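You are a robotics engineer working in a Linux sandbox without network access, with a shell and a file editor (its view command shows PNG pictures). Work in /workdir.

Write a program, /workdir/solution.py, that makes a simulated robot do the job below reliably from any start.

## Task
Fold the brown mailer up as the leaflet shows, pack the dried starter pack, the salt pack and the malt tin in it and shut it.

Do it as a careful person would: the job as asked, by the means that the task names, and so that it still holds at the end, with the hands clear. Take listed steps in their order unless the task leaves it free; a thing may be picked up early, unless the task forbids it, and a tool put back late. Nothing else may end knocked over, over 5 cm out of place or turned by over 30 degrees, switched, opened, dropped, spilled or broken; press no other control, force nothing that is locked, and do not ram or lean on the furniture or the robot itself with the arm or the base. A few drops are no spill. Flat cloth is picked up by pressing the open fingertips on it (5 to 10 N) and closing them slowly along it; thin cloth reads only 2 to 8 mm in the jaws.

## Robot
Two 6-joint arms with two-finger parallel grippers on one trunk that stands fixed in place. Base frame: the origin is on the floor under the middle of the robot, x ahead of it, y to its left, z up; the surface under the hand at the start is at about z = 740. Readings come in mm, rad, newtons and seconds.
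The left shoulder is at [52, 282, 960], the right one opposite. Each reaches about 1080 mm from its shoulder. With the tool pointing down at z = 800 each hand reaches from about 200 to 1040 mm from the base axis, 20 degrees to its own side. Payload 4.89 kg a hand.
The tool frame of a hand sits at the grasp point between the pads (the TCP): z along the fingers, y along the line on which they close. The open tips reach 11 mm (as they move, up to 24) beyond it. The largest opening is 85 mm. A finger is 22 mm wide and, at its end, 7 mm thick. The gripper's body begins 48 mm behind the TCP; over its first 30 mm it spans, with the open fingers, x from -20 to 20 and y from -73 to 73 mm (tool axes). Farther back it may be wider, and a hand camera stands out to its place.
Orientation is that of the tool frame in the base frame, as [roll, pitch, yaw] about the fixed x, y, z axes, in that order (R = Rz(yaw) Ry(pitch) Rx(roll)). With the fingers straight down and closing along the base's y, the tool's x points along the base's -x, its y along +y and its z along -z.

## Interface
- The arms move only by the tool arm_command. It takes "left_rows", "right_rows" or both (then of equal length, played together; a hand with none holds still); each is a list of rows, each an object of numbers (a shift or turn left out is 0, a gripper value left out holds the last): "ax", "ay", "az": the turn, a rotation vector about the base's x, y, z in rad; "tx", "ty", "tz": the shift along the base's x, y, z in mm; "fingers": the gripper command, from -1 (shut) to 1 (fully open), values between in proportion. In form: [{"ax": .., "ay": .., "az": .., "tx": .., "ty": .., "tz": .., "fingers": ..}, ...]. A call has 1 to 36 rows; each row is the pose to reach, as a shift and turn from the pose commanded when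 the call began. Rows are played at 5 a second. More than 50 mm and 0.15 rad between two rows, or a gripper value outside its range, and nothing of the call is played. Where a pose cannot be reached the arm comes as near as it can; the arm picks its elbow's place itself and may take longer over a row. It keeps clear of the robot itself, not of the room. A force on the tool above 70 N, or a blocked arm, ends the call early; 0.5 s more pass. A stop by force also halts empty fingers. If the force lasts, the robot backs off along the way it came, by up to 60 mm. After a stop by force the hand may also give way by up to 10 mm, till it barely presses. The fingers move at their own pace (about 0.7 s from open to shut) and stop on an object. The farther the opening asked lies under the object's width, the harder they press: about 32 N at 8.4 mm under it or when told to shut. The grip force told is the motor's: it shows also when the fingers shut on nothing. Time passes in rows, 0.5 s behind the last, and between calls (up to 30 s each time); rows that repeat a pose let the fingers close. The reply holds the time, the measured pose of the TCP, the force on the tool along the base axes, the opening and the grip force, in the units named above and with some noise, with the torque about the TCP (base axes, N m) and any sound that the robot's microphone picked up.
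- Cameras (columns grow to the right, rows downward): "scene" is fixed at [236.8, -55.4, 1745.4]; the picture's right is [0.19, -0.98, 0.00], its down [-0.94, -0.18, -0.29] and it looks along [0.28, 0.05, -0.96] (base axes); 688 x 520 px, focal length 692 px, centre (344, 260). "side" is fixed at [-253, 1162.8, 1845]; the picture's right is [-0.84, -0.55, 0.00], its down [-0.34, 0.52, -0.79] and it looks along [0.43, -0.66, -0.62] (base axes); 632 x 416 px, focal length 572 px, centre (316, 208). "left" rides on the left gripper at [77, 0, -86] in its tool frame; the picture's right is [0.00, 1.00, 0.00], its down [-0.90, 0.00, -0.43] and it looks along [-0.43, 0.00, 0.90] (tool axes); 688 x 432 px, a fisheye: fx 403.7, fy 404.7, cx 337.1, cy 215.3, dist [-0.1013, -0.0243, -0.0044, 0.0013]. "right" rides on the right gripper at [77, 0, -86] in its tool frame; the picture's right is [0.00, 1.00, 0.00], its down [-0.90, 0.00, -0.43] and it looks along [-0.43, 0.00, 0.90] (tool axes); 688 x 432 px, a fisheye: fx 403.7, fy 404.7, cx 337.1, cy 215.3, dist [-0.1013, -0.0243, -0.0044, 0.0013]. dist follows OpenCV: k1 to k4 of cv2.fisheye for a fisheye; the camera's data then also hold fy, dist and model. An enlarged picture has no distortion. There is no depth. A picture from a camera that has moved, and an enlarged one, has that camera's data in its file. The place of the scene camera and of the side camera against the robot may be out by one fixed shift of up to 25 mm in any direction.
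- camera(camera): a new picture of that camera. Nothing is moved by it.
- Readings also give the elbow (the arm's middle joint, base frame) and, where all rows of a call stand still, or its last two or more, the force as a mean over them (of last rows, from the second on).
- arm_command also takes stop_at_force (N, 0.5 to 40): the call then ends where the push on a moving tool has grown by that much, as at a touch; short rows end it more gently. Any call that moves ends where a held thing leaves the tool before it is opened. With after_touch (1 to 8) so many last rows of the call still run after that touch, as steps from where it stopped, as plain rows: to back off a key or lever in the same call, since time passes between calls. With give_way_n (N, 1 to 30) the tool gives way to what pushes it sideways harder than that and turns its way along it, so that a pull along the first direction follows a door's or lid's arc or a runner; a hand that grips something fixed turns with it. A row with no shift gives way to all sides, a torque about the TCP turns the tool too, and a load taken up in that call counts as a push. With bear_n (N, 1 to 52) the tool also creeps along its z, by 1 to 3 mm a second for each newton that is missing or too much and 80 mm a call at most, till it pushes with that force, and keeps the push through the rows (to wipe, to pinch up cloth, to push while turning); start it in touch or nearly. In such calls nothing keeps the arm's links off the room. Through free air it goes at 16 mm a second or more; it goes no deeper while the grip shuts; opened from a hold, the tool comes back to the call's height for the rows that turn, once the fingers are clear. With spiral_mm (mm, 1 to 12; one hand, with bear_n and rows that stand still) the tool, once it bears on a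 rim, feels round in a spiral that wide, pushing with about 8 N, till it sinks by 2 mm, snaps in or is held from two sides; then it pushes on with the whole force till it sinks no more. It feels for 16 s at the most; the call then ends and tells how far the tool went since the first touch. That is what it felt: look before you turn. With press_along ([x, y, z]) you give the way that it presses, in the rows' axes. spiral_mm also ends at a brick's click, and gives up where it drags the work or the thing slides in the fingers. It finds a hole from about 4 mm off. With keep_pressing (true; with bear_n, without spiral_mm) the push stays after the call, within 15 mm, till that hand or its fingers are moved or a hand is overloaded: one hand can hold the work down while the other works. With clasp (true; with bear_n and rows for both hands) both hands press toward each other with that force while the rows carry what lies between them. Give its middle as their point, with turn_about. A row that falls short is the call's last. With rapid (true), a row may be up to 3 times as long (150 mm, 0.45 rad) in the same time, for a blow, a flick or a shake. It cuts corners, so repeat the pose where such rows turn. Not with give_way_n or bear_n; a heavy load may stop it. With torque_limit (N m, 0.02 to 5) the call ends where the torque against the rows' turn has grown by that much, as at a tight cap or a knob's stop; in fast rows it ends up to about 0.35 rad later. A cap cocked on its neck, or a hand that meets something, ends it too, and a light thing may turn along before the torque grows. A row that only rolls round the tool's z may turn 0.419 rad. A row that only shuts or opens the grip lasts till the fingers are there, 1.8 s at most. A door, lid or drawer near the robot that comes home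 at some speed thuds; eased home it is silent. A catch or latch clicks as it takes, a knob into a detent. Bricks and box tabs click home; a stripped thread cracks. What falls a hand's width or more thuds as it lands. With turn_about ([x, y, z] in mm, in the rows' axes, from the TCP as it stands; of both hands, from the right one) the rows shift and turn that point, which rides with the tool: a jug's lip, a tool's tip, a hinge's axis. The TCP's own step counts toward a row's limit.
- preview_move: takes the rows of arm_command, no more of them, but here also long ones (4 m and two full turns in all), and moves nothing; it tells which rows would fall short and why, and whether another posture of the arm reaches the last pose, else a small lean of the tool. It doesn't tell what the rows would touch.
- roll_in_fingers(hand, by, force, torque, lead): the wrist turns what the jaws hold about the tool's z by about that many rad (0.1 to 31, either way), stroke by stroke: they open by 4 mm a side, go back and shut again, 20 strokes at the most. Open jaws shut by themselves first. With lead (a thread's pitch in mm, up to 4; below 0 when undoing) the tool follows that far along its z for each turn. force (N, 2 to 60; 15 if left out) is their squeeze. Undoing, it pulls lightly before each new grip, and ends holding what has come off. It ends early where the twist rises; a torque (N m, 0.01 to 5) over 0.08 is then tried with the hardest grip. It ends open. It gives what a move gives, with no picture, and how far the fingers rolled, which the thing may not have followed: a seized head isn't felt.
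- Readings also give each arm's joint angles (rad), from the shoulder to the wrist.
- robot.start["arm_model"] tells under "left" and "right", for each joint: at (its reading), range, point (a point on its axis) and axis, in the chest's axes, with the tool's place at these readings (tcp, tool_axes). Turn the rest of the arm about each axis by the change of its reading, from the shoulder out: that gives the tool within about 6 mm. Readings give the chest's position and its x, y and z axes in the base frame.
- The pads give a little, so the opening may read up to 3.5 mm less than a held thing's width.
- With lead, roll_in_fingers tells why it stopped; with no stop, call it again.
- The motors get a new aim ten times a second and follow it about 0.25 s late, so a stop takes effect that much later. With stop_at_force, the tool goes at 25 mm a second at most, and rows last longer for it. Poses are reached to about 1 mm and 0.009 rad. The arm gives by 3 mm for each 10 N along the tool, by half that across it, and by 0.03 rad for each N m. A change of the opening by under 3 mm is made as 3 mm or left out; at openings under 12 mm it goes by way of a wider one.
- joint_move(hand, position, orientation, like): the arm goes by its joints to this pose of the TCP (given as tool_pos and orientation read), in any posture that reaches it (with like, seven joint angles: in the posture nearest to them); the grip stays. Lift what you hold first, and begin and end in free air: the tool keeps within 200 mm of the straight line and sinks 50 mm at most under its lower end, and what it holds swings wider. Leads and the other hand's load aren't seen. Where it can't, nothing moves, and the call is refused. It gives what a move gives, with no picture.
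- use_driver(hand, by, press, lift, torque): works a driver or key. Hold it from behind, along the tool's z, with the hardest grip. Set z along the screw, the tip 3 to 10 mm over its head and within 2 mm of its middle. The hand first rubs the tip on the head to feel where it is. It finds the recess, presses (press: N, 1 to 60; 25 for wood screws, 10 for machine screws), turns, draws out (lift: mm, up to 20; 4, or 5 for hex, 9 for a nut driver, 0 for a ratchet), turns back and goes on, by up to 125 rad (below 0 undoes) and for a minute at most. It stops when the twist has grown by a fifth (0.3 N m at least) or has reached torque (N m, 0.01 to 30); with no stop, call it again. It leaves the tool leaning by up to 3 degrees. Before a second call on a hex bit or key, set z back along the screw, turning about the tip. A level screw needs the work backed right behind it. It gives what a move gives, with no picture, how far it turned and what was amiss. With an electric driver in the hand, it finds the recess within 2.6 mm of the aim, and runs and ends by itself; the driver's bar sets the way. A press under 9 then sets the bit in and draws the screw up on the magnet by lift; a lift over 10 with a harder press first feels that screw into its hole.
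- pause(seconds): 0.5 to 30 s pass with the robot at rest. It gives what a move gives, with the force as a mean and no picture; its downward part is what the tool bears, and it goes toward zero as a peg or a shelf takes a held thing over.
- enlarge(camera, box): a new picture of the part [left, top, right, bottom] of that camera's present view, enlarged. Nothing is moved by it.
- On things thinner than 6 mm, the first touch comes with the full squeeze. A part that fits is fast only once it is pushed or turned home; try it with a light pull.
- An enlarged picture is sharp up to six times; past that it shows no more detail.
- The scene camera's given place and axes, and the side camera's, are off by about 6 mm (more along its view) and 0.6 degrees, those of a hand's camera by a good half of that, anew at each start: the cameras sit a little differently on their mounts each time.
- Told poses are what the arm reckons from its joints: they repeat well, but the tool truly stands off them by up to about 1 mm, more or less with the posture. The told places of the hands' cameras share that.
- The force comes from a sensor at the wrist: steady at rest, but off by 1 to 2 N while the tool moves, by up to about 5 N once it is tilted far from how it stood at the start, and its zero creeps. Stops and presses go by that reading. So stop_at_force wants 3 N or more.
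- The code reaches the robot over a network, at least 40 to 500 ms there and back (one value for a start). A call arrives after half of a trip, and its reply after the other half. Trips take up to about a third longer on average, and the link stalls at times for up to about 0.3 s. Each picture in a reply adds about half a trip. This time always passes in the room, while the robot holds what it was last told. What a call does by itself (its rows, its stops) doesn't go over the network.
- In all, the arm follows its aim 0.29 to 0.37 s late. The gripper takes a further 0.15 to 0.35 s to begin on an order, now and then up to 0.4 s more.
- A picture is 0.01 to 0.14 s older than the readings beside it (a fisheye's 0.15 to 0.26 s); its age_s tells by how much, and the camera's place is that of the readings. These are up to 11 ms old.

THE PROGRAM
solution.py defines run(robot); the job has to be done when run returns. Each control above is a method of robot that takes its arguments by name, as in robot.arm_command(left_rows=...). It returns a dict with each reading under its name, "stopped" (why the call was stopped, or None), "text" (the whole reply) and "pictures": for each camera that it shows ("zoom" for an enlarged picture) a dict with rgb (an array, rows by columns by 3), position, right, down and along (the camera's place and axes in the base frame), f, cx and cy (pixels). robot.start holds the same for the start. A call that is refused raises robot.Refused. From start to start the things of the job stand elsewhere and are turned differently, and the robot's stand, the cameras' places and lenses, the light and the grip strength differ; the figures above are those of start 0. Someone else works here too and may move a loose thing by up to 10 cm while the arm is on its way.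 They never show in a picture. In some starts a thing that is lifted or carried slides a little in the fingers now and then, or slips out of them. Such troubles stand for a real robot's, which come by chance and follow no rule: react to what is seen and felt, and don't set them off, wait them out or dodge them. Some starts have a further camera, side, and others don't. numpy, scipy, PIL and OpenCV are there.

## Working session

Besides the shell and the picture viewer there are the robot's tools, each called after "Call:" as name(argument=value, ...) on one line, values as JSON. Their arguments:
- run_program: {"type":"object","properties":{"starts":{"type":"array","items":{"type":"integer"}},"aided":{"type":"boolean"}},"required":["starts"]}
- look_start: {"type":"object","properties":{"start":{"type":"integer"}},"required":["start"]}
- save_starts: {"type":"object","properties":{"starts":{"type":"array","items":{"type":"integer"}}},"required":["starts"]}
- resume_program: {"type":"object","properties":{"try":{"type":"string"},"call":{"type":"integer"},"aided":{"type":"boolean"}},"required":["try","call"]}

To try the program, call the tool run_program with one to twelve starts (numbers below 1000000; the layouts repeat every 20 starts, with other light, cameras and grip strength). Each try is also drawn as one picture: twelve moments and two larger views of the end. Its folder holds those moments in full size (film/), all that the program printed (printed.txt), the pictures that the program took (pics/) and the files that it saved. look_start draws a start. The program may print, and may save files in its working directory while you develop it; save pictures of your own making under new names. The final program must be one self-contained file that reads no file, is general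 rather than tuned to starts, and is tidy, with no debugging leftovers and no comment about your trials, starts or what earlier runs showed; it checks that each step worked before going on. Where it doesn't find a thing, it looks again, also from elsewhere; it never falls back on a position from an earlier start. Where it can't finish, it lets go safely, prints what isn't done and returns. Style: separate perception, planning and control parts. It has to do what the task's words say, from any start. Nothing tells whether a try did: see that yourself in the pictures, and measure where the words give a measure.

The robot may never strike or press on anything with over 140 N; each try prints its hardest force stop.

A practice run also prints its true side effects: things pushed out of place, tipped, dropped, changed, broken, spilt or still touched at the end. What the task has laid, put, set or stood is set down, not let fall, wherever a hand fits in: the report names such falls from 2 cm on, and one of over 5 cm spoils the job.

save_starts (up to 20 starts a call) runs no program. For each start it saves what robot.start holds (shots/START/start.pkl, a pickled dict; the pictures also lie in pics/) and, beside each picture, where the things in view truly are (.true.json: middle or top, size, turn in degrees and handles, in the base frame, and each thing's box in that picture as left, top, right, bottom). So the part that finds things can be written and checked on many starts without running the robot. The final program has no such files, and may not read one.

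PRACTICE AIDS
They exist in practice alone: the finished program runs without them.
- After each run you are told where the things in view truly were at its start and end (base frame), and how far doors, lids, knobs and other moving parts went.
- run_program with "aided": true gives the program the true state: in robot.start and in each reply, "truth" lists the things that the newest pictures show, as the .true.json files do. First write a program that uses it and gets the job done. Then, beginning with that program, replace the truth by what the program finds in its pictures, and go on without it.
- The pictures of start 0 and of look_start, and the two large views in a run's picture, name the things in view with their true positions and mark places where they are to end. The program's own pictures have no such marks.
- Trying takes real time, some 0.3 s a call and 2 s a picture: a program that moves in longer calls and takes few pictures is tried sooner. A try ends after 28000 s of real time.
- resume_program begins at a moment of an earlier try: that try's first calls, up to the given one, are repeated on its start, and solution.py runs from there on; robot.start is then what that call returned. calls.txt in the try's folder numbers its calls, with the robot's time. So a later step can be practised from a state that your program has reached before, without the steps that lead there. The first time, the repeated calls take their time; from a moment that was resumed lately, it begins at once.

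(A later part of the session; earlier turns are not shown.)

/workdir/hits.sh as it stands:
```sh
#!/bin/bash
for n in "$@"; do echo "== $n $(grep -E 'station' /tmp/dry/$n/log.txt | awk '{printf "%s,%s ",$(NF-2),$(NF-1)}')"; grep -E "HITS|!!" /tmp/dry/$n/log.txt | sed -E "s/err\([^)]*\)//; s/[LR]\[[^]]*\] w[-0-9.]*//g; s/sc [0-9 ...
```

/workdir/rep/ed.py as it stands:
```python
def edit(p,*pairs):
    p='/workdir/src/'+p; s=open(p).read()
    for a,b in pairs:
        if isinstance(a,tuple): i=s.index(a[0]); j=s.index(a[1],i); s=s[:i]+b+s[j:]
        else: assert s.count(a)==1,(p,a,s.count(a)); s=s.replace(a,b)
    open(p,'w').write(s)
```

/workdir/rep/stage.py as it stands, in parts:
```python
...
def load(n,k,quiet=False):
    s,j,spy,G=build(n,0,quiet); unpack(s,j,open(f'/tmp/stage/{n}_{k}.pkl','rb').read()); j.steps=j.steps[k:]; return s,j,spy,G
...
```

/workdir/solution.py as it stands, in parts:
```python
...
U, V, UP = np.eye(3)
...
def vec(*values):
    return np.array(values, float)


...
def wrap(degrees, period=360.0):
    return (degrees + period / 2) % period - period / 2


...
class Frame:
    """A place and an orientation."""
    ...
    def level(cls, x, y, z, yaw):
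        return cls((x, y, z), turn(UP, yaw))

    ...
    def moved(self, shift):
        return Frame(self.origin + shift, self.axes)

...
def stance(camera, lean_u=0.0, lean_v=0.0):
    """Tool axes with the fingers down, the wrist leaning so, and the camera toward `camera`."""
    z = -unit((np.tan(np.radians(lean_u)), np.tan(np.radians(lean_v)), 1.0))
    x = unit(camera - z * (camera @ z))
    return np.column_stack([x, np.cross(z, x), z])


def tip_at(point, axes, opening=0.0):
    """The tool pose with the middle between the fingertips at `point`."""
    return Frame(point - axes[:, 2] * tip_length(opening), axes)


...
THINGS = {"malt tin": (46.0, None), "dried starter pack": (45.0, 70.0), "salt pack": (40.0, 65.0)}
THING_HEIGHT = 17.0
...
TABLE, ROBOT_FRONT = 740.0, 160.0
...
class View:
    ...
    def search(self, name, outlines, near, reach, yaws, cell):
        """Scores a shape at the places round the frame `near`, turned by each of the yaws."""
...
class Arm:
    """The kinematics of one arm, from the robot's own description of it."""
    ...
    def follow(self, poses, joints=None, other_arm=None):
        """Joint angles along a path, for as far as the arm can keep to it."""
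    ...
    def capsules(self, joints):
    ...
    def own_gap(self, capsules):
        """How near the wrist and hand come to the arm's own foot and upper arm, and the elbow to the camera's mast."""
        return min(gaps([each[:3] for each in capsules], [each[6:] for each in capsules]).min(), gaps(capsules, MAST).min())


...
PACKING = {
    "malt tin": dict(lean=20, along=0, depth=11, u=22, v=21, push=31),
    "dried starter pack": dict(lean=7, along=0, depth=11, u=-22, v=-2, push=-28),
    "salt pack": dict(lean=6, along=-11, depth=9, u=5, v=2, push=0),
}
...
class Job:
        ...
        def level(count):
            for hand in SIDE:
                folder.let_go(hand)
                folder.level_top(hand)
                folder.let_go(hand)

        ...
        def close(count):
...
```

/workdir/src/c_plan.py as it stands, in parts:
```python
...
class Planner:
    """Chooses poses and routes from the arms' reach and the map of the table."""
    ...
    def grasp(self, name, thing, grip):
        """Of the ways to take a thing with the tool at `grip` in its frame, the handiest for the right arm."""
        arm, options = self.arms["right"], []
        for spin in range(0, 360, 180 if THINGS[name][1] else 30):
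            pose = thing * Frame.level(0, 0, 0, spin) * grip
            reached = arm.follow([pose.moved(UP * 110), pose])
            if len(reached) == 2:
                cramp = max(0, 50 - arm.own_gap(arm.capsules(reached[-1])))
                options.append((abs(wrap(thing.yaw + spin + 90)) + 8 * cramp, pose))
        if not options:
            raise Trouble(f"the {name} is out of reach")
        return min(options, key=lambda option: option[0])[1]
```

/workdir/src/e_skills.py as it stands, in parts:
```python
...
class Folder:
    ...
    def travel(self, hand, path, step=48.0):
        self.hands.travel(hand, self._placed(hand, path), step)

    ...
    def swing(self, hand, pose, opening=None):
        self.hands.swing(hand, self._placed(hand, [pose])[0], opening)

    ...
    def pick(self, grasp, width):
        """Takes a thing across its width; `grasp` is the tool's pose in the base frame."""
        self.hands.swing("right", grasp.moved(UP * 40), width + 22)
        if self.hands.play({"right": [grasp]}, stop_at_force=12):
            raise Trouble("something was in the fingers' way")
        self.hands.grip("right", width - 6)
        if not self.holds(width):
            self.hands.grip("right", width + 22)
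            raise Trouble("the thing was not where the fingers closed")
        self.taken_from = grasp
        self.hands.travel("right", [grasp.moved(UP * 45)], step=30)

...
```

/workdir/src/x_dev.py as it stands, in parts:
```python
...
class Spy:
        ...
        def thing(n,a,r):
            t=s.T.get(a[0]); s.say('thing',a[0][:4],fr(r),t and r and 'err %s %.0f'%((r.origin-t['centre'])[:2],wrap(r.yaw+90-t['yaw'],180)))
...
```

```bash
cd /workdir && for s in 90 109 117; do echo == $s; ./lg 045 $s "thing|pick|put|inside|!!|stopped" | grep -v "held thing left" | cut -c1-170; done; python3 rep/prs.py 45 2>&1 | cut -c1-200 | head -40
```

```text
== 90
 261 t538 thing malt 298 -124 -90 err [-0.5  1. ] -75 
 265 t547   pick  err(-1.0 -0.2 -0.1) w45.5 
 273 t558   put  err(-0.9 0.5 -0.2)  
 279 t570 inside malt True [('malt', array([52.8, 25.4, 11. ]), 0), ('drie', array([486.5,  70.7,   8. ]), 0), ('salt', array([ 491.9, -110.3,    8. ]), 0)] 
 282 t575 thing drie 502 -206 -173 err [0.5 0. ] -1 
 284 t579 !! pick something was in the fingers' way err(-1.0 0.1 -0.1) 
 290 t591 inside drie False [('malt', array([53., 25., 11.]), 0), ('drie', array([467.,  10.,   8.]), 0), ('salt', array([ 491., -114.,    8.]), 0)] 
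 293 t598 thing drie 443 -186 -160 err [-2.  0.] -1 
 296 t600 thing drie 446 -187 -158 err [ 1.5 -1. ] 1 
 300 t609   pick  err(-0.5 0.3 -0.1) w44.4 
 307 t620   put  err(-0.7 0.2 -0.1)  
 313 t632 inside drie True [('malt', array([53. , 25.5, 11. ]), 0), ('drie', array([-49.9,  -1.9,  11. ]), 0), ('salt', array([ 491.4, -112.2,    8. ]), 0)] 
 316 t637 thing salt 322 -210 -157 err [1. 0.] -1 
 320 t646   pick  err(-0.5 0.3 -0.1) w40.2 
 327 t657   put  err(-0.6 0.5 -0.2)  
 330 t662 inside salt True [('malt', array([53. , 25.5, 11. ]), 0), ('drie', array([-52.9,  -1.9,  11. ]), 0), ('salt', array([ 5.1,  3.3, 11. ]), 0)] 
== 109
 253 t506 thing malt 458 -138 -90 err [ 0.5 -0.5] -74 
 257 t514   pick  err(0.1 -0.0 -0.1) w46.0 
 265 t525   put  err(0.3 0.2 0.2)  
 271 t536 inside malt True [('malt', array([53.4, 24.3, 11. ]), 0), ('drie', array([ 294.2, -113.7,    8. ]), 0), ('salt', array([309.9, 111.1,   8. ]), 0)] 
 274 t539 thing drie 368 -14 -52 err [3. 2.] 0 
 278 t546   pick  err(0.3 0.2 0.2) w44.5 
 286 t556   put  err(0.2 0.3 0.1)  
 292 t567 inside drie True [('malt', array([53.4, 24.3, 11. ]), 0), ('drie', array([-48.1,  -6. ,  12. ]), 0), ('salt', array([309.9, 111.1,   8. ]), 0)] 
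 295 t571 thing salt 591 -28 -92 err [ 1.  -0.5] 0 
 299 t580 !! pick the thing was not where the fingers closed err(0.3 0.3 0.2) 
 305 t592 inside salt False [('malt', array([53.4, 24.1, 11. ]), 0), ('drie', array([-48.1,  -6.2,  12. ]), 0), ('salt', array([294.4,  17.9,   8. ]), 0)] 
 308 t599 thing salt 497 -14 -95 err [0.  0.5] 0 
 311 t602 thing salt 498 -14 -95 err [1.  0.5] 0 
 315 t609   pick  err(0.3 0.3 0.2) w40.0 
 322 t619   put  err(0.3 0.3 0.2)  
 325 t624 inside salt True [('malt', array([53.5, 24.4, 11. ]), 0), ('drie', array([-53. ,  -4.9,  11. ]), 0), ('salt', array([ 5.1,  1.2, 11. ]), 0)] 
== 117
 251 t560 thing malt 516 -58 -90 err [ 0.  -0.5] 0 
 255 t569   pick  err(-0.9 0.6 0.3) w45.9 
 263 t582   put  err(-0.8 0.6 0.1)  
 269 t595 inside malt True [('malt', array([53.4, 24.7, 11. ]), 0), ('drie', array([ 388.2, -204.8,    8. ]), 0), ('salt', array([366.2, -82.2,   8. ]), 0)] 
 272 t598 thing drie 282 -65 -42 err [1.5 1. ] 1 
 276 t608   pick  err(-0.6 0.8 0.4) w44.4 
 284 t623   put  err(-0.5 0.6 0.3)  
 290 t635 inside drie True [('malt', array([53.4, 24.7, 11. ]), 0), ('drie', array([-49.1,  -4. ,  11. ]), 0), ('salt', array([366.2, -82.2,   8. ]), 0)] 
 293 t641 thing salt 404 -46 -152 err [0.5 0. ] 0 
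 297 t650   pick  err(-0.3 0.8 0.4) w40.0 
 302 t657 !! put the thing slipped out of the fingers err(-0.4 0.6 0.3) 
 308 t669 inside salt False [('malt', array([53.6, 24.9, 11. ]), 0), ('drie', array([-48.9,  -3.9,  11. ]), 0), ('salt', array([178. ,  -0.9,   8. ]), 0)] 
 311 t677 thing salt None None 
 316 t686 thing salt 488 141 -90 err [0.5 0. ] 1 
 319 t694 thing salt 486 141 -90 err [-0.5  0. ] 1 
 323 t703   pick  err(-0.3 0.7 0.2) w40.0 
 330 t714   put  err(-0.5 0.7 0.0)  
 333 t719 inside salt True [('malt', array([53.4, 24.5, 11. ]), 0), ('drie', array([-50.2,  -3.9,  11. ]), 0), ('salt', array([ 4.7,  3.9, 11. ]), 0)] 
045_start100 [429.0, 206.0, -156.0] left -60.0 lifter dist 383 holder dist 715 wrist 615  hold 46 fw=58
045_start101 [557.0, 77.0, 34.0] right -60.0 lifter dist 630 holder dist 585 wrist 496  hold 49 fw=59
045_start102 [336.0, 232.0, -81.0] right 60.0 lifter dist 598 holder dist 349 wrist 427  hold 46 fw=57
045_start104 [383.0, 115.0, -25.0] right 60.0 lifter dist 517 holder dist 438 wrist 377  hold 47 fw=57
045_start106 [461.0, 383.0, -62.0] right 60.0 lifter dist 765 holder dist 420 wrist 510  hold 44 fw=56
045_start107 [346.0, 205.0, -56.0] right 60.0 lifter dist 554 holder dist 365 wrist 392  hold 49 fw=57
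045_start109 [449.0, 167.0, -5.0] right 60.0 lifter dist 637 holder dist 455 wrist 373  hold 47 fw=57
045_start112 [440.0, 241.0, -108.0] right 60.0 lifter dist 687 holder dist 440 wrist 536  hold 49 fw=57
045_start113 [428.0, 123.0, 11.0] right -60.0 lifter dist 530 holder dist 458 wrist 412  hold 47 fw=57
045_start117 [352.0, 225.0, -91.0] right 60.0 lifter dist 611 holder dist 368 wrist 461  hold 47 fw=58
045_start118 [449.0, 198.0, 132.0] left -60.0 lifter dist 551 holder dist 711 wrist 611  hold 46 fw=59
045_start90 [363.0, 209.0, -85.0] right 60.0 lifter dist 590 holder dist 385 wrist 467  hold 47 fw=57
```

```bash
cd /workdir && PYTHONPATH=rep python3 - <<'E'
from ed import edit
edit('c_plan.py',
('''        """Of the ways to take a thing with the tool at `grip` in its frame, the handiest for the right arm."""
        arm, options = self.arms["right"], []
        for spin in range(0, 360, 180 if THINGS[name][1] else 30):
            pose = thing * Frame.level(0, 0, 0, spin) * grip
''','''        """Of the ways to take a thing with the tool at `grip` in its frame, the handiest for the right arm.

        Where the wrist is at its limit, the jaws may come a little askew: they square the thing up as they close."""
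        arm, options = self.arms["right"], []
        ways = product((0, 180), (0, 9, -9)) if THINGS[name][1] else product(range(0, 360, 30), [0])
        for spin, skew in ways:
            pose = thing * Frame.level(0, 0, 0, spin + skew) * grip
'''),
('''options.append((abs(wrap(thing.yaw + spin + 90)) + 8 * cramp, pose))''','''options.append((abs(wrap(thing.yaw + spin + 90)) + 8 * cramp + 4 * abs(skew), pose))'''))
edit('e_skills.py',
('''        self.hands.swing("right", grasp.moved(UP * 40), width + 22)
''','''        self.hands.swing("right", grasp.moved(UP * 100), width + 22)
        self.hands.travel("right", [grasp.moved(UP * 40)])
'''))
E
./mk src/x_dev.py; cat > /tmp/g.py <<'E'
import pickle, numpy as np
exec(open('solution.py').read().split('# ---------------- development only')[0])
st=pickle.load(open('shots/0/start.pkl','rb'))
arm=Arm(st,'right'); P=Planner({'right':arm})
def gr(name,lean=None):
    kw=PACKING[name]; width=THINGS[name][0]; axes=stance(-V,0,-(kw['lean'] if lean is None else lean)); return tip_at(vec(0,kw['along'],THING_HEIGHT-kw['depth']),axes,width)
for name,pos in (('dried starter pack',(302,-232,-70)),('dried starter pack',(306,-229,-69)),('salt pack',(321,-210,-156)),('salt pack',(361,-266,-29)),('dried starter pack',(245,-171,-109)),('dried starter pack',(270,-150,-6))):
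    p=P.grasp(name,Frame.level(pos[0],pos[1],TABLE,pos[2]),gr(name)); j=arm.follow([p.moved(UP*110),p])[-1]
    print(pos,p.axes[:,0].round(2),j.round(2),arm.own_gap(arm.capsules(j)).round())
for name in ('dried starter pack','salt pack'):
  for x in range(330,190,-30):
    row=''
    for y in range(-120,-380,-30):
        n=0
        for yaw in range(0,180,20):
                try: P.grasp(name,Frame.level(x,y,TABLE,yaw),gr(name)); n+=1
                except Trouble: pass
        row+=' %d'%n
    print(x,row)
E
./r /tmp/g.py; cat all.sh
```

```text
(302, -232, -70) [ 0.87  0.48 -0.12] [0.24 0.14 2.6  2.62 1.6  2.88] 89.0
(306, -229, -69) [ 0.86  0.5  -0.12] [0.25 0.15 2.59 2.62 1.6  2.87] 93.0
(321, -210, -156) [-0.4   0.91 -0.1 ] [0.39 0.19 2.59 2.78 1.68 1.54] 92.0
(361, -266, -29) [-0.48 -0.87 -0.1 ] [-0.05  0.14  2.7   2.88  1.48 -1.11] 53.0
(245, -171, -109) [-0.94  0.32 -0.12] [0.57 0.16 2.72 2.96 1.67 0.9 ] 47.0
(270, -150, -6) [-0.1  -0.99 -0.12] [ 0.42  0.18  2.68  2.92  1.46 -1.05] 60.0
330  9 9 9 9 9 9 9 9 9
300  9 9 9 9 9 9 9 8 6
270  9 9 9 9 9 8 4 0 0
240  9 9 9 9 8 2 0 0 0
210  4 4 3 3 0 0 0 0 0
330  9 9 9 9 9 9 9 9 9
300  9 9 9 9 9 9 9 8 7
270  9 9 9 9 9 9 6 2 0
240  9 9 9 9 8 4 0 0 0
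210  5 5 6 5 2 0 0 0 0
#!/bin/bash
# all.sh hook layouts...
cd /workdir; hook=$1; shift
./mk src/x_dev.py; cp solution.py /tmp/dry/sol.py
export OMP_NUM_THREADS=1 OPENBLAS_NUM_THREADS=1
printf '%s\n' "$@" | xargs -P2 -I{} sh -c "./r rep/full.py {} $hook > /tmp/dry/out{}.txt 2>&1"
for n in "$@"; do cut -c1-250 /tmp/dry/out$n.txt; done
```

```bash
cd /workdir && ./all.sh "" 0 10 18 14; ./hits.sh 0 10 18 14 | cut -c1-200 | head -20; cat rep/full.py
```

```text
The mailer is folded, packed and shut.
0 sim 733 real 114 {} [array([-48.,   5.,  10.]), array([ 7.,  5., 10.]), array([57., 26., 10.])]
The mailer is folded, packed and shut.
10 sim 726 real 114 {} [array([-49.,   4.,  10.]), array([ 6.,  5., 10.]), array([56., 27., 10.])]
The mailer is folded, packed and shut.
18 sim 728 real 124 {} [array([-48.,   2.,  10.]), array([ 7.,  4., 10.]), array([57., 25., 10.])]
The mailer is folded, packed and shut.
14 sim 724 real 120 {} [array([-47.,   7.,  10.]), array([ 8.,  8., 10.]), array([55., 24., 10.])]
== 0 320,206 464,302 456,222 
 151 t317 scoop right row=20 rwt=6 riw=5 HITS {'right cpl right inner wall', 'right spr right inner wall'} 
 173 t350 scoop left low=15 lwt=5 liw=5 HITS {'left spr left inner wall'} 
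 330 t611 fold_wing left llw=93 HITS {'right palm tuck flap'} 
== 10 328,214 456,302 448,222 
 151 t315 scoop right row=20 rwt=6 riw=5 HITS {'right cpl right inner wall', 'right spr right inner wall'} 
 173 t347 scoop left low=15 lwt=5 liw=5 HITS {'left spr left inner wall'} 
 330 t605 fold_wing left llw=93 HITS {'right palm tuck flap'} 
== 18 320,206 464,302 456,222 
 151 t321 scoop right row=20 rwt=6 riw=5 HITS {'right spr right inner wall', 'right cpl right inner wall'} 
 173 t353 scoop left low=15 lwt=5 liw=5 HITS {'left spr left inner wall'} 
 330 t606 fold_wing left llw=93 HITS {'right palm tuck flap'} 
== 14 392,126 504,302 416,198 
 53 t105 carry right fw=85 HITS {'leaflet tuck flap'} 
 151 t319 scoop right row=20 rwt=6 riw=5 HITS {'right cpl right inner wall', 'right spr right inner wall'} 
 173 t351 scoop left low=15 lwt=5 liw=5 HITS {'left spr left inner wall'} 
 330 t604 fold_wing left llw=94 HITS {'right palm tuck flap'} 
"""Runs solution.py on the stand-in with pictures: full.py layout [hook.py]; leaves /tmp/dry/N/log.txt, rec.pkl, film.png"""
from seen import *
import runpy,os,time
np.set_printoptions(precision=1,suppress=True,linewidth=200)
n=int(sys.argv[1]); os.makedirs(f'/tmp/dry/{n}',exist_ok=True); os.chdir(f'/tmp/dry/{n}'); os.system('rm -f map*.pkl'); s=Seen(n); t0=time.time()
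G={'__name__':'x'}; exec(compile(open('/tmp/dry/sol.py').read(),'solution.py','exec'),G); REC=[]; S={}
old=G.get('tweak')
def tweak(j,spy):
    S['j']=j; S['spy']=spy; say=spy.say
    def say2(*a):
        h={' '.join(map(str,k)) for k in s.S['hits']}; s.S['hits']={}; m=s.S['maxf']; s.S['maxf']=0
        say(*a,*(['HITS',h] if h else []),*(['maxF %.0f'%m] if m>25 else []))
        if a[0]=='look': s.snap(str(spy.n))
    spy.say=say2
    if old: old(j,spy)
G['tweak']=tweak; track=s.track
JAR=np.array([t['centre'][:2] for f in glob.glob(f'/workdir/shots/{n}/pics/*.true.json') for t in json.load(open(f))['things'] if t['name']=='lid disc'][0])+(-65,-130)
def tr(aim):
    j=S.get('j')
    if j and j.box and j.steps: REC.append((j.steps[0][0],dict(j.folder.doing),sys._getframe(5).f_code.co_name,(j.box.origin,j.box.axes),dict(aim),{h:s.S['q'][h].copy() for h in H}))
    track(aim)
    for h in H if j else ():
        A=j.hands.arms[h]; g=A.own_gap(A.capsules(s.S['q'][h]))
        if g<40: s.S['hits'].setdefault((h,'self',int(g//20*20)),0)
        a,b,r=A.capsules(s.S['q'][h]); P=a[:,None]+(b-a)[:,None]*np.linspace(0,1,12)[:,None]
        g=(np.hypot(np.maximum(0,np.linalg.norm(P[...,:2]-JAR,axis=-1)-42),np.maximum(0,P[...,2]-860))-r[:,None]).min()
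        if g<35: s.S['hits'].setdefault((h,'JAR',int(g//10*10)),0)
        if G['meets_deck'](G['Frame'](*aim[h])): s.S['hits'].setdefault((h,'DECK'),0)
s.track=tr; s.view=[((-550,-450,380),(0,20,70),dict(fov=46,W=300,Hh=220))]
if len(sys.argv)>2: exec(open(sys.argv[2]).read())
G['run'](s); pickle.dump(REC,open('rec.pkl','wb')); s.frames and s.sheet('film.png',5,30)
r=s.reply(); b=r['truth'][0]; B=G['Frame'].level(*b['centre'],b['yaw'])
print(n,'sim %.0f real %.0f'%(s.S['t'],time.time()-t0),{k:round(v) for k,v in s.angles().items() if abs(v-90)>4},[B.local(t['centre']).round() for t in r['truth'][1:4]])
```

```bash
cd /workdir && sed -n 1,30p /tmp/dry/14/log.txt | cut -c1-200; cat rep/map.py | head -30; python3 rep/map.py /tmp/dry/14 runs/044_start94
```

```text
  21 t 42 map edge 284 back 768 {'malt': ['680 -145 -90'], 'drie': ['352 -175 -95'], 'salt': ['362 -260 -30']} sc 0.92,0.26,0.19,0.89,0.40,0.20,0.93,0.20,0.19
  21 t 42 gauged 484 61 -103 err(-0.2 -0.1 -0.2) [[11.5, -27.2, -23.0, -0.2, -0.0, 0.5], [1.7, 1.8, 4.1, -0.1, 0.4, -0.1], [0.5, 4.1, 2.2, -0.1, -0.1, 0.2]] 
  21 t 42 plan left -60 [-1.7 -4.7 -8.7] 
  24 t 50   hold_down right err(-0.2 -0.1 -0.2) R[ 0.2  0.5 46.2] w-0.0  maxF 46 
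  28 t 56 look 484 61 -103 L1940 err(-0.3 0.5 -0.2) maxF 46 sc 0.57
  38 t 75   prise_front_wall left err(-0.1 -1.1 0.6) fw=59 R[ 0.1  1.2 46.1] w-0.0  maxF 46 
  45 t 91 look 486 60 -104 L1605 err(-0.1 0.4 -0.2) maxF 46 sc 0.93
  48 t 91 map edge 284 back 768 {'malt': ['680 -145 -90'], 'drie': ['352 -178 -100'], 'salt': ['362 -260 -30']} sc 0.92,0.26,0.18,0.89,0.39,0.20,0.93,0.20,0.19
  48 t 91 station walls 392 126 -90 
  48 t 91 plan slide right 6 of 6 392 126 -90 
  53 t105   carry right err(-0.5 -0.2 0.0) fw=85 R[0.  0.4 0.4] w2.6  HITS {'leaflet tuck flap'} 
  55 t108   slide right err(-0.4 -9.4 -0.2) fw=59  
  59 t116 look 402 125 -90 L1655 err(0.4 0.6 -0.1) sc 0.88
  66 t133   hold_front right err(0.1 -0.1 -0.0) fw=88 R[ 0.3 -0.2  5.1] w2.6  
  69 t159   fold_front_wall  err(0.1 0.0 0.0) lfe=-8 rfe=-8 R[ 0.   0.1 -0.1] w2.6  
  71 t159 look 402 125 -90 L2310 err(0.4 0.4 -0.1) [lfe~0/-8] [rfe~0/-8] sc 0.77
  71 t159   hold_front right err(0.4 0.4 -0.1) R[ 0.   0.1 -0.1] w2.6  
  75 t167   scoop left err(-1.0 -0.0 0.6) tilt6 fw=94 R[2.1 0.2 2.5] w2.6  
  80 t175   hold_down right err(-1.8 -5.1 1.2) fw=81 bw=8 lid=6 R[ 0.7  1.  26.7] w-0.0  maxF 27 
  85 t186   hold_down right err(-2.3 -5.2 1.5) bw=43 lid=0 R[-0.4 -0.  22.9] w70.0  maxF 27 
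  92 t221   fold_back_wall  err(-2.3 -2.0 0.7) bw=75 lid=6  
  95 t221 look 405 122 -91 L3285 err(0.3 0.5 -0.2) [lfe~-1/-8] [rfe~0/-8] sc 0.90
  95 t221 station sides 504 302 -90 
  98 t221 look 405 122 -91 L3380 err(0.1 0.5 -0.2) [lfe~-2/-8] [rfe~-1/-8] sc 0.92
 103 t229   hold_front right err(0.0 -0.0 -0.0) fw=88 R[ 0.  -0.1  4.6] w2.6  
 105 t229 look 405 122 -91 L1630 err(0.4 0.5 -0.1) [rfe~-1/-8] sc 0.73
 107 t238   carry right err(0.2 0.7 -0.1) R[ 1.3 -0.5  2.4] w2.6  
 110 t241 look 504 301 -90 L1365 err(0.9 0.6 -0.1) [rfe~-1/-8] sc 0.57
 115 t255   fold_ear left err(0.4 0.4 -0.1) lbe=83 R[ 0.2 -0.   0.3] w2.6  
 120 t270   fold_ear left err(0.3 0.5 -0.2) lfe=87 R[-0. -0.  0.] w2.6  
import sys,pickle,glob,numpy as np,cv2
ims=[]
for d in sys.argv[1:]:
    f=sorted(glob.glob(d+'/map*.pkl'),key=lambda f:int(f.split('map')[-1][:-4]))[-1]; m=pickle.load(open(f,'rb')); c=m['clearance']
    im=np.dstack([np.clip(128+c*2,0,255)]*3).astype(np.uint8); im[c<=0]=(40,40,160); X=80+8*np.arange(c.shape[0])[:,None]+0*c; im[np.abs(X-m['edge'])<5]=(0,255,0); im[np.abs(X-m['back'])<5]=(255,0,0)
    im=cv2.resize(im[::-1,::-1],None,fx=2,fy=2,interpolation=0); cv2.putText(im,d.split('/')[-1],(3,14),0,.5,(0,255,255),1)
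    for y in range(-400,801,200): cv2.putText(im,str(y),(int((798-y)/4)-8,im.shape[0]-4),0,.3,(255,255,255),1)
    ims.append(im)
ims+=[ims[0]*0]*(-len(ims)%3); cv2.imwrite('/workdir/view/a.png',np.vstack([np.hstack(ims[i:i+3]) for i in range(0,len(ims),3)]))
```

View /workdir/view/a.png

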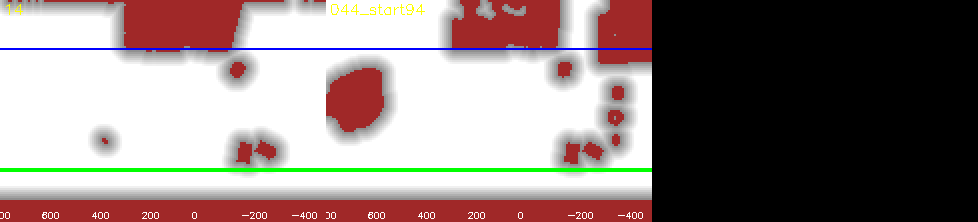

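```bash
cd /workdir && ./mk && cp solution.py runs/sol_046.py && python3 - <<'E'
import ast,re,collections
s=open('solution.py').read(); t=ast.parse(s)
defs=[n.name for n in ast.walk(t) if isinstance(n,(ast.FunctionDef,ast.ClassDef))]+[x.id for n in t.body if isinstance(n,ast.Assign) for x in ast.walk(n) if isinstance(x,ast.Name) and isinstance(x.ctx,ast.Store)]
w=collections.Counter(re.findall(r'\w+',s))
print([d for d in set(defs) if w[d]<2 and not d.startswith('__')], len(s.splitlines()), max(map(len,s.splitlines())))
print([l for l in s.splitlines() if re.search(r'open\(|pickle|truth|print\(',l)])
E
head -30 solution.py
```

```text
['run'] 1773 140
['            print(f"{self.steps[0][0]}: {reason}")', '                print(f"{self.steps[0][0]}: {reason}")', '        print("The mailer is folded, packed and shut.")', '        print(f"Stopped: {trouble}. Not done: {\'; \'.join(name for name, _ in job.steps) or \'clearing the hands\'}.")', '            print(f"The hands could not be taken clear: {trouble}.")']
import re
from contextlib import suppress
from itertools import product

import cv2
import numpy as np
from scipy import ndimage, sparse
from scipy.sparse.csgraph import dijkstra
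from scipy.spatial.transform import Rotation

# ======================================================================================
# Geometry: small helpers, the gripper and the mailer (mm and degrees throughout)
# ======================================================================================

U, V, UP = np.eye(3)
SIDE = {"left": -1, "right": 1}
OTHER = {"left": "right", "right": "left"}


class Trouble(Exception):
    """A step could not be done."""


def vec(*values):
    return np.array(values, float)


def unit(v):
    return np.asarray(v, float) / np.linalg.norm(v)
```

Call:
run_program(starts=[120,114,103,105,108,110,111,275,116,119,122,138])

```text
start 120: the program ran to its end; ended at 865 s after 406 calls; force stops 0; side effects: none; picture: runs/046_start120/film.png
truly, at the start (base frame, mm): brown mailer middle [428.0, 206.0, 741.0], turned -155.0 degrees; dried starter pack middle [306.0, -229.0, 748.0], turned 21.0 degrees; brown mailer inside top [430.0, 202.0, 743.0], turned -155.0 degrees; salt pack middle [437.0, -138.0, 748.0], turned -87.0 degrees; malt tin middle [525.0, -181.0, 748.0], turned 129.0 degrees; brown mailer left outer wall middle [541.0, 257.0, 741.0], turned to -0.0 degrees (shut 90.0, open 0.0); brown mailer left wall top middle [572.0, 271.0, 741.0], turned to -0.0 degrees (shut 90.0, open 0.0); brown mailer left inner wall middle [602.0, 285.0, 741.0], turned to -0.0 degrees (shut 90.0, open 0.0); brown mailer left back ear middle [564.0, 179.0, 741.0], turned to 0.0 degrees (shut 90.0, open 0.0); brown mailer left front ear middle [497.0, 326.0, 741.0], turned to -0.0 degrees (shut 90.0, open 0.0); leaflet middle [753.0, 144.0, 873.0], turned -88.0 degrees; brown mailer back wall middle [462.0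, 131.0, 741.0], turned to -0.0 degrees (shut 90.0, open 0.0); brown mailer left lid wing middle [591.0, 101.0, 741.0], turned to 0.0 degrees (shut 90.0, open 0.0); brown mailer front wall middle [394.0, 280.0, 741.0], turned to 0.0 degrees (shut 90.0, open 0.0); leaflet middle [704.0, -440.0, 873.0], turned -90.0 degrees; brown mailer lid middle [496.0, 58.0, 741.0], turned to -0.0 degrees (shut 90.0, open 0.0)
truly, at the end (base frame, mm): brown mailer middle [433.0, 217.0, 741.0], turned 0.0 degrees; dried starter pack middle [380.0, 211.0, 751.0], turned -90.0 degrees; salt pack middle [438.0, 221.0, 751.0], turned 92.0 degrees; malt tin middle [489.0, 243.0, 751.0], turned -133.0 degrees; airlock block middle [490.0, -570.0, 750.0], turned -90.0 degrees; raisin jar middle [425.0, -440.0, 799.0], turned -90.0 degrees; airlock bell middle [305.0, -490.0, 755.0], turned -90.0 degrees; yellow t-shirt middle [442.0, 739.0, 766.0], its own corners (two of the hem, then the upper outer ends) [[460.0, 731.0, 741.0], [426.0, 790.0, 741.0], [404.0, 826.0, 745.0], [508.0, 666.0, 741.0]], the middle of its top edge [442.0, 854.0, 741.0], 24% lying open; leaflet middle [704.0, -440.0, 873.0], turned -90.0 degrees; bored bung middle [305.0, -395.0, 749.0], turned -90.0 degrees; mill deck middle [440.0, -993.0, 758.0], turned -90.0 degrees; deck rest middle [440.0, -993.0, 746.0], turned -90.0 degrees; notched side panel middle [564.0, -1002.0, 783.0], turned -90.0 degrees
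truly, parts that move: brown mailer left outer wall turns from 90 (shut) to 0 (open) degrees: -0 at the start, -0 to 90.4 on the way, 89.6 at the end; brown mailer left wall top turns from 90 (shut) to 0 (open) degrees: -0 at the start, -0 to 99.3 on the way, 93.5 at the end; brown mailer left inner wall turns from 90 (shut) to 0 (open) degrees: -0 at the start, -0 to 109.2 on the way, 85.9 at the end; brown mailer left back ear turns from 90 (shut) to 0 (open) degrees: 0 at the start, -1.2 to 149.3 on the way, 89.5 at the end; brown mailer left front ear turns from 90 (shut) to 0 (open) degrees: -0 at the start, -20.4 to 156.7 on the way, 89.4 at the end; brown mailer back wall turns from 90 (shut) to 0 (open) degrees: -0 at the start, -0 to 91.3 on the way, 91.1 at the end; brown mailer left lid wing turns from 90 (shut) to 0 (open) degrees: 0 at the start, -1.4 to 159.3 on the way, 91 at the end; brown mailer front wall turns from 90 (shut) to 0 (open) degrees: 0 at the start, 0 to 145.4 on the way, 89.3 at the end
The mailer is folded, packed and shut.

start 114: the program ran to its end; ended at 942 s after 416 calls; force stops 0; side effects: none; picture: runs/046_start114/film.png
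truly, at the start (base frame, mm): brown mailer middle [492.0, 61.0, 741.0], turned -103.0 degrees; dried starter pack middle [350.0, -181.0, 748.0], turned -8.0 degrees; brown mailer inside top [496.0, 61.0, 743.0], turned -103.0 degrees; salt pack middle [361.0, -266.0, 748.0], turned 61.0 degrees; malt tin middle [685.0, -149.0, 748.0], turned -5.0 degrees; raisin jar middle [525.0, -490.0, 799.0], turned -90.0 degrees; jar seal middle [495.0, -350.0, 745.0], turned -90.0 degrees; lid disc middle [590.0, -360.0, 750.0], turned -90.0 degrees; stoneware weight middle [405.0, -360.0, 752.0], turned -90.0 degrees; bored bung middle [405.0, -445.0, 749.0], turned -90.0 degrees; airlock bell middle [405.0, -540.0, 755.0], turned -90.0 degrees; brown mailer left back ear middle [595.0, 154.0, 741.0], turned to 0.0 degrees (shut 90.0, open 0.0); brown mailer left outer wall middle [519.0, 183.0, 741.0], turned to -0.0 degrees (shut 90.0, open 0.0); brown mailer back wall middle [572.0, 44.0, 741.0], turned to -0.0 degrees (shut 90.0, open 0.0); brown mailer left wall top middle [526.0, 216.0, 741.0], turned to -0.0 degrees (shut 90.0, open 0.0); leaflet middle [804.0, -490.0, 873.0], turned -90.0 degrees
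truly, at the end (base frame, mm): brown mailer middle [432.0, 219.0, 741.0], turned 1.0 degrees; dried starter pack middle [377.0, 215.0, 751.0], turned 89.0 degrees; brown mailer inside top [432.0, 223.0, 743.0], turned 1.0 degrees; salt pack middle [437.0, 224.0, 751.0], turned 91.0 degrees; malt tin middle [484.0, 241.0, 751.0], turned 84.0 degrees; airlock bell middle [405.0, -540.0, 755.0], turned -90.0 degrees; raisin jar middle [525.0, -490.0, 799.0], turned -90.0 degrees; airlock block middle [590.0, -620.0, 750.0], turned -90.0 degrees; bored bung middle [405.0, -445.0, 749.0], turned -90.0 degrees; stoneware weight middle [405.0, -360.0, 752.0], turned -90.0 degrees; jar seal middle [495.0, -350.0, 745.0], turned -90.0 degrees; lid disc middle [590.0, -360.0, 750.0], turned -90.0 degrees
truly, parts that move: brown mailer left back ear turns from 90 (shut) to 0 (open) degrees: 0 at the start, -1.2 to 150.4 on the way, 89.5 at the end; brown mailer left outer wall turns from 90 (shut) to 0 (open) degrees: -0 at the start, -0 to 90.4 on the way, 89.6 at the end; brown mailer back wall turns from 90 (shut) to 0 (open) degrees: -0 at the start, -0 to 91.3 on the way, 91 at the end; brown mailer left wall top turns from 90 (shut) to 0 (open) degrees: -0 at the start, -0 to 99.5 on the way, 93.5 at the end; brown mailer right inner wall turns from 90 (shut) to 0 (open) degrees: -0 at the start, -0 to 109.4 on the way, 85.7 at the end; brown mailer right wall top turns from 90 (shut) to 0 (open) degrees: -0 at the start, -0.6 to 99 on the way, 93.6 at the end; brown mailer right back ear turns from 90 (shut) to 0 (open) degrees: 0 at the start, -3.1 to 151 on the way, 89.5 at the end; brown mailer left inner wall turns from 90 (shut) to 0 (open) degrees: -0 at the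 start, -0 to 109.7 on the way, 85.8 at the end
The mailer is folded, packed and shut.

start 103: the program ran to its end; ended at 918 s after 417 calls; force stops 0; side effects: none; picture: runs/046_start103/film.png
truly, at the start (base frame, mm): brown mailer middle [460.0, 281.0, 741.0], turned 1.0 degrees; dried starter pack middle [476.0, -79.0, 748.0], turned 37.0 degrees; brown mailer inside top [460.0, 285.0, 743.0], turned 1.0 degrees; salt pack middle [432.0, 39.0, 748.0], turned -177.0 degrees; malt tin middle [509.0, -169.0, 748.0], turned 22.0 degrees; brown mailer right back ear middle [572.0, 362.0, 741.0], turned to 0.0 degrees (shut 90.0, open 0.0); brown mailer right lid wing middle [563.0, 444.0, 741.0], turned to 0.0 degrees (shut 90.0, open 0.0); brown mailer right outer wall middle [584.0, 282.0, 741.0], turned to -0.0 degrees (shut 90.0, open 0.0); brown mailer back wall middle [459.0, 363.0, 741.0], turned to -0.0 degrees (shut 90.0, open 0.0); brown mailer right wall top middle [618.0, 282.0, 741.0], turned to -0.0 degrees (shut 90.0, open 0.0); brown mailer lid middle [458.0, 443.0, 741.0], turned to -0.0 degrees (shut 90.0, open 0.0); brown mailer right inner wall middle [651.0, 283.0, 741.0], turned to -0.0 degrees (shut 90.0, open 0.0); brown mailer tuck flap middle [458.0, 520.0, 741.0], turned to -0.0 degrees (shut 90.0, open 0.0); brown mailer right front ear middle [573.0, 201.0, 741.0], turned to -0.0 degrees (shut 90.0, open 0.0); lid disc middle [590.0, -260.0, 750.0], turned -90.0 degrees; brown mailer front wall middle [461.0, 199.0, 741.0], turned to 0.0 degrees (shut 90.0, open 0.0)
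truly, at the end (base frame, mm): brown mailer middle [456.0, 219.0, 741.0], turned 0.0 degrees; dried starter pack middle [406.0, 217.0, 751.0], turned 90.0 degrees; brown mailer inside top [456.0, 223.0, 743.0], turned 0.0 degrees; salt pack middle [461.0, 221.0, 751.0], turned -90.0 degrees; malt tin middle [513.0, 242.0, 751.0], turned 120.0 degrees; airlock bell middle [405.0, -440.0, 755.0], turned -90.0 degrees; airlock block middle [590.0, -520.0, 750.0], turned -90.0 degrees; raisin jar middle [525.0, -390.0, 799.0], turned -90.0 degrees; mill deck middle [540.0, -943.0, 758.0], turned -90.0 degrees; deck rest middle [540.0, -943.0, 746.0], turned -90.0 degrees; bored bung middle [405.0, -345.0, 749.0], turned -90.0 degrees
truly, parts that move: brown mailer right back ear turns from 90 (shut) to 0 (open) degrees: 0 at the start, -3.1 to 150.3 on the way, 89.5 at the end; brown mailer right lid wing turns from 90 (shut) to 0 (open) degrees: 0 at the start, 0 to 158.7 on the way, 90.9 at the end; brown mailer right outer wall turns from 90 (shut) to 0 (open) degrees: -0 at the start, -0 to 90.4 on the way, 89.6 at the end; brown mailer back wall turns from 90 (shut) to 0 (open) degrees: -0 at the start, -0 to 91.3 on the way, 91 at the end; brown mailer right wall top turns from 90 (shut) to 0 (open) degrees: -0 at the start, -0.6 to 98.8 on the way, 93.6 at the end; brown mailer lid turns from 90 (shut) to 0 (open) degrees: -0 at the start, -2.6 to 91.5 on the way, 91.5 at the end; brown mailer right inner wall turns from 90 (shut) to 0 (open) degrees: -0 at the start, -0 to 110.8 on the way, 85.7 at the end; brown mailer tuck flap turns from 90 (shut) to 0 (open) degrees: -0 at the start, -0.4 to 109.9 on the way, 88.1 at the end
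The mailer is folded, packed and shut.

start 105: the program ran to its end; ended at 880 s after 409 calls; force stops 0; side effects: none; picture: runs/046_start105/film.png
truly, at the start (base frame, mm): brown mailer middle [415.0, 243.0, 741.0], turned -15.0 degrees; dried starter pack middle [334.0, -53.0, 748.0], turned 18.0 degrees; brown mailer inside top [416.0, 247.0, 743.0], turned -15.0 degrees; salt pack middle [523.0, -31.0, 748.0], turned 23.0 degrees; malt tin middle [300.0, 48.0, 748.0], turned 123.0 degrees; brown mailer lid middle [456.0, 401.0, 741.0], turned to -0.0 degrees (shut 90.0, open 0.0); brown mailer right lid wing middle [557.0, 374.0, 741.0], turned to 0.0 degrees (shut 90.0, open 0.0); brown mailer tuck flap middle [475.0, 475.0, 741.0], turned to -0.0 degrees (shut 90.0, open 0.0); brown mailer back wall middle [436.0, 323.0, 741.0], turned to -0.0 degrees (shut 90.0, open 0.0); brown mailer right back ear middle [544.0, 293.0, 741.0], turned to 0.0 degrees (shut 90.0, open 0.0); brown mailer left lid wing middle [355.0, 427.0, 741.0], turned to 0.0 degrees (shut 90.0, open 0.0); lid disc middle [540.0, -210.0, 750.0], turned -90.0 degrees; leaflet middle [754.0, -340.0, 873.0], turned -90.0 degrees; brown mailer left back ear middle [327.0, 350.0, 741.0], turned to 0.0 degrees (shut 90.0, open 0.0); brown mailer right outer wall middle [535.0, 212.0, 741.0], turned to -0.0 degrees (shut 90.0, open 0.0); brown mailer right wall top middle [568.0, 204.0, 741.0], turned to -0.0 degrees (shut 90.0, open 0.0)
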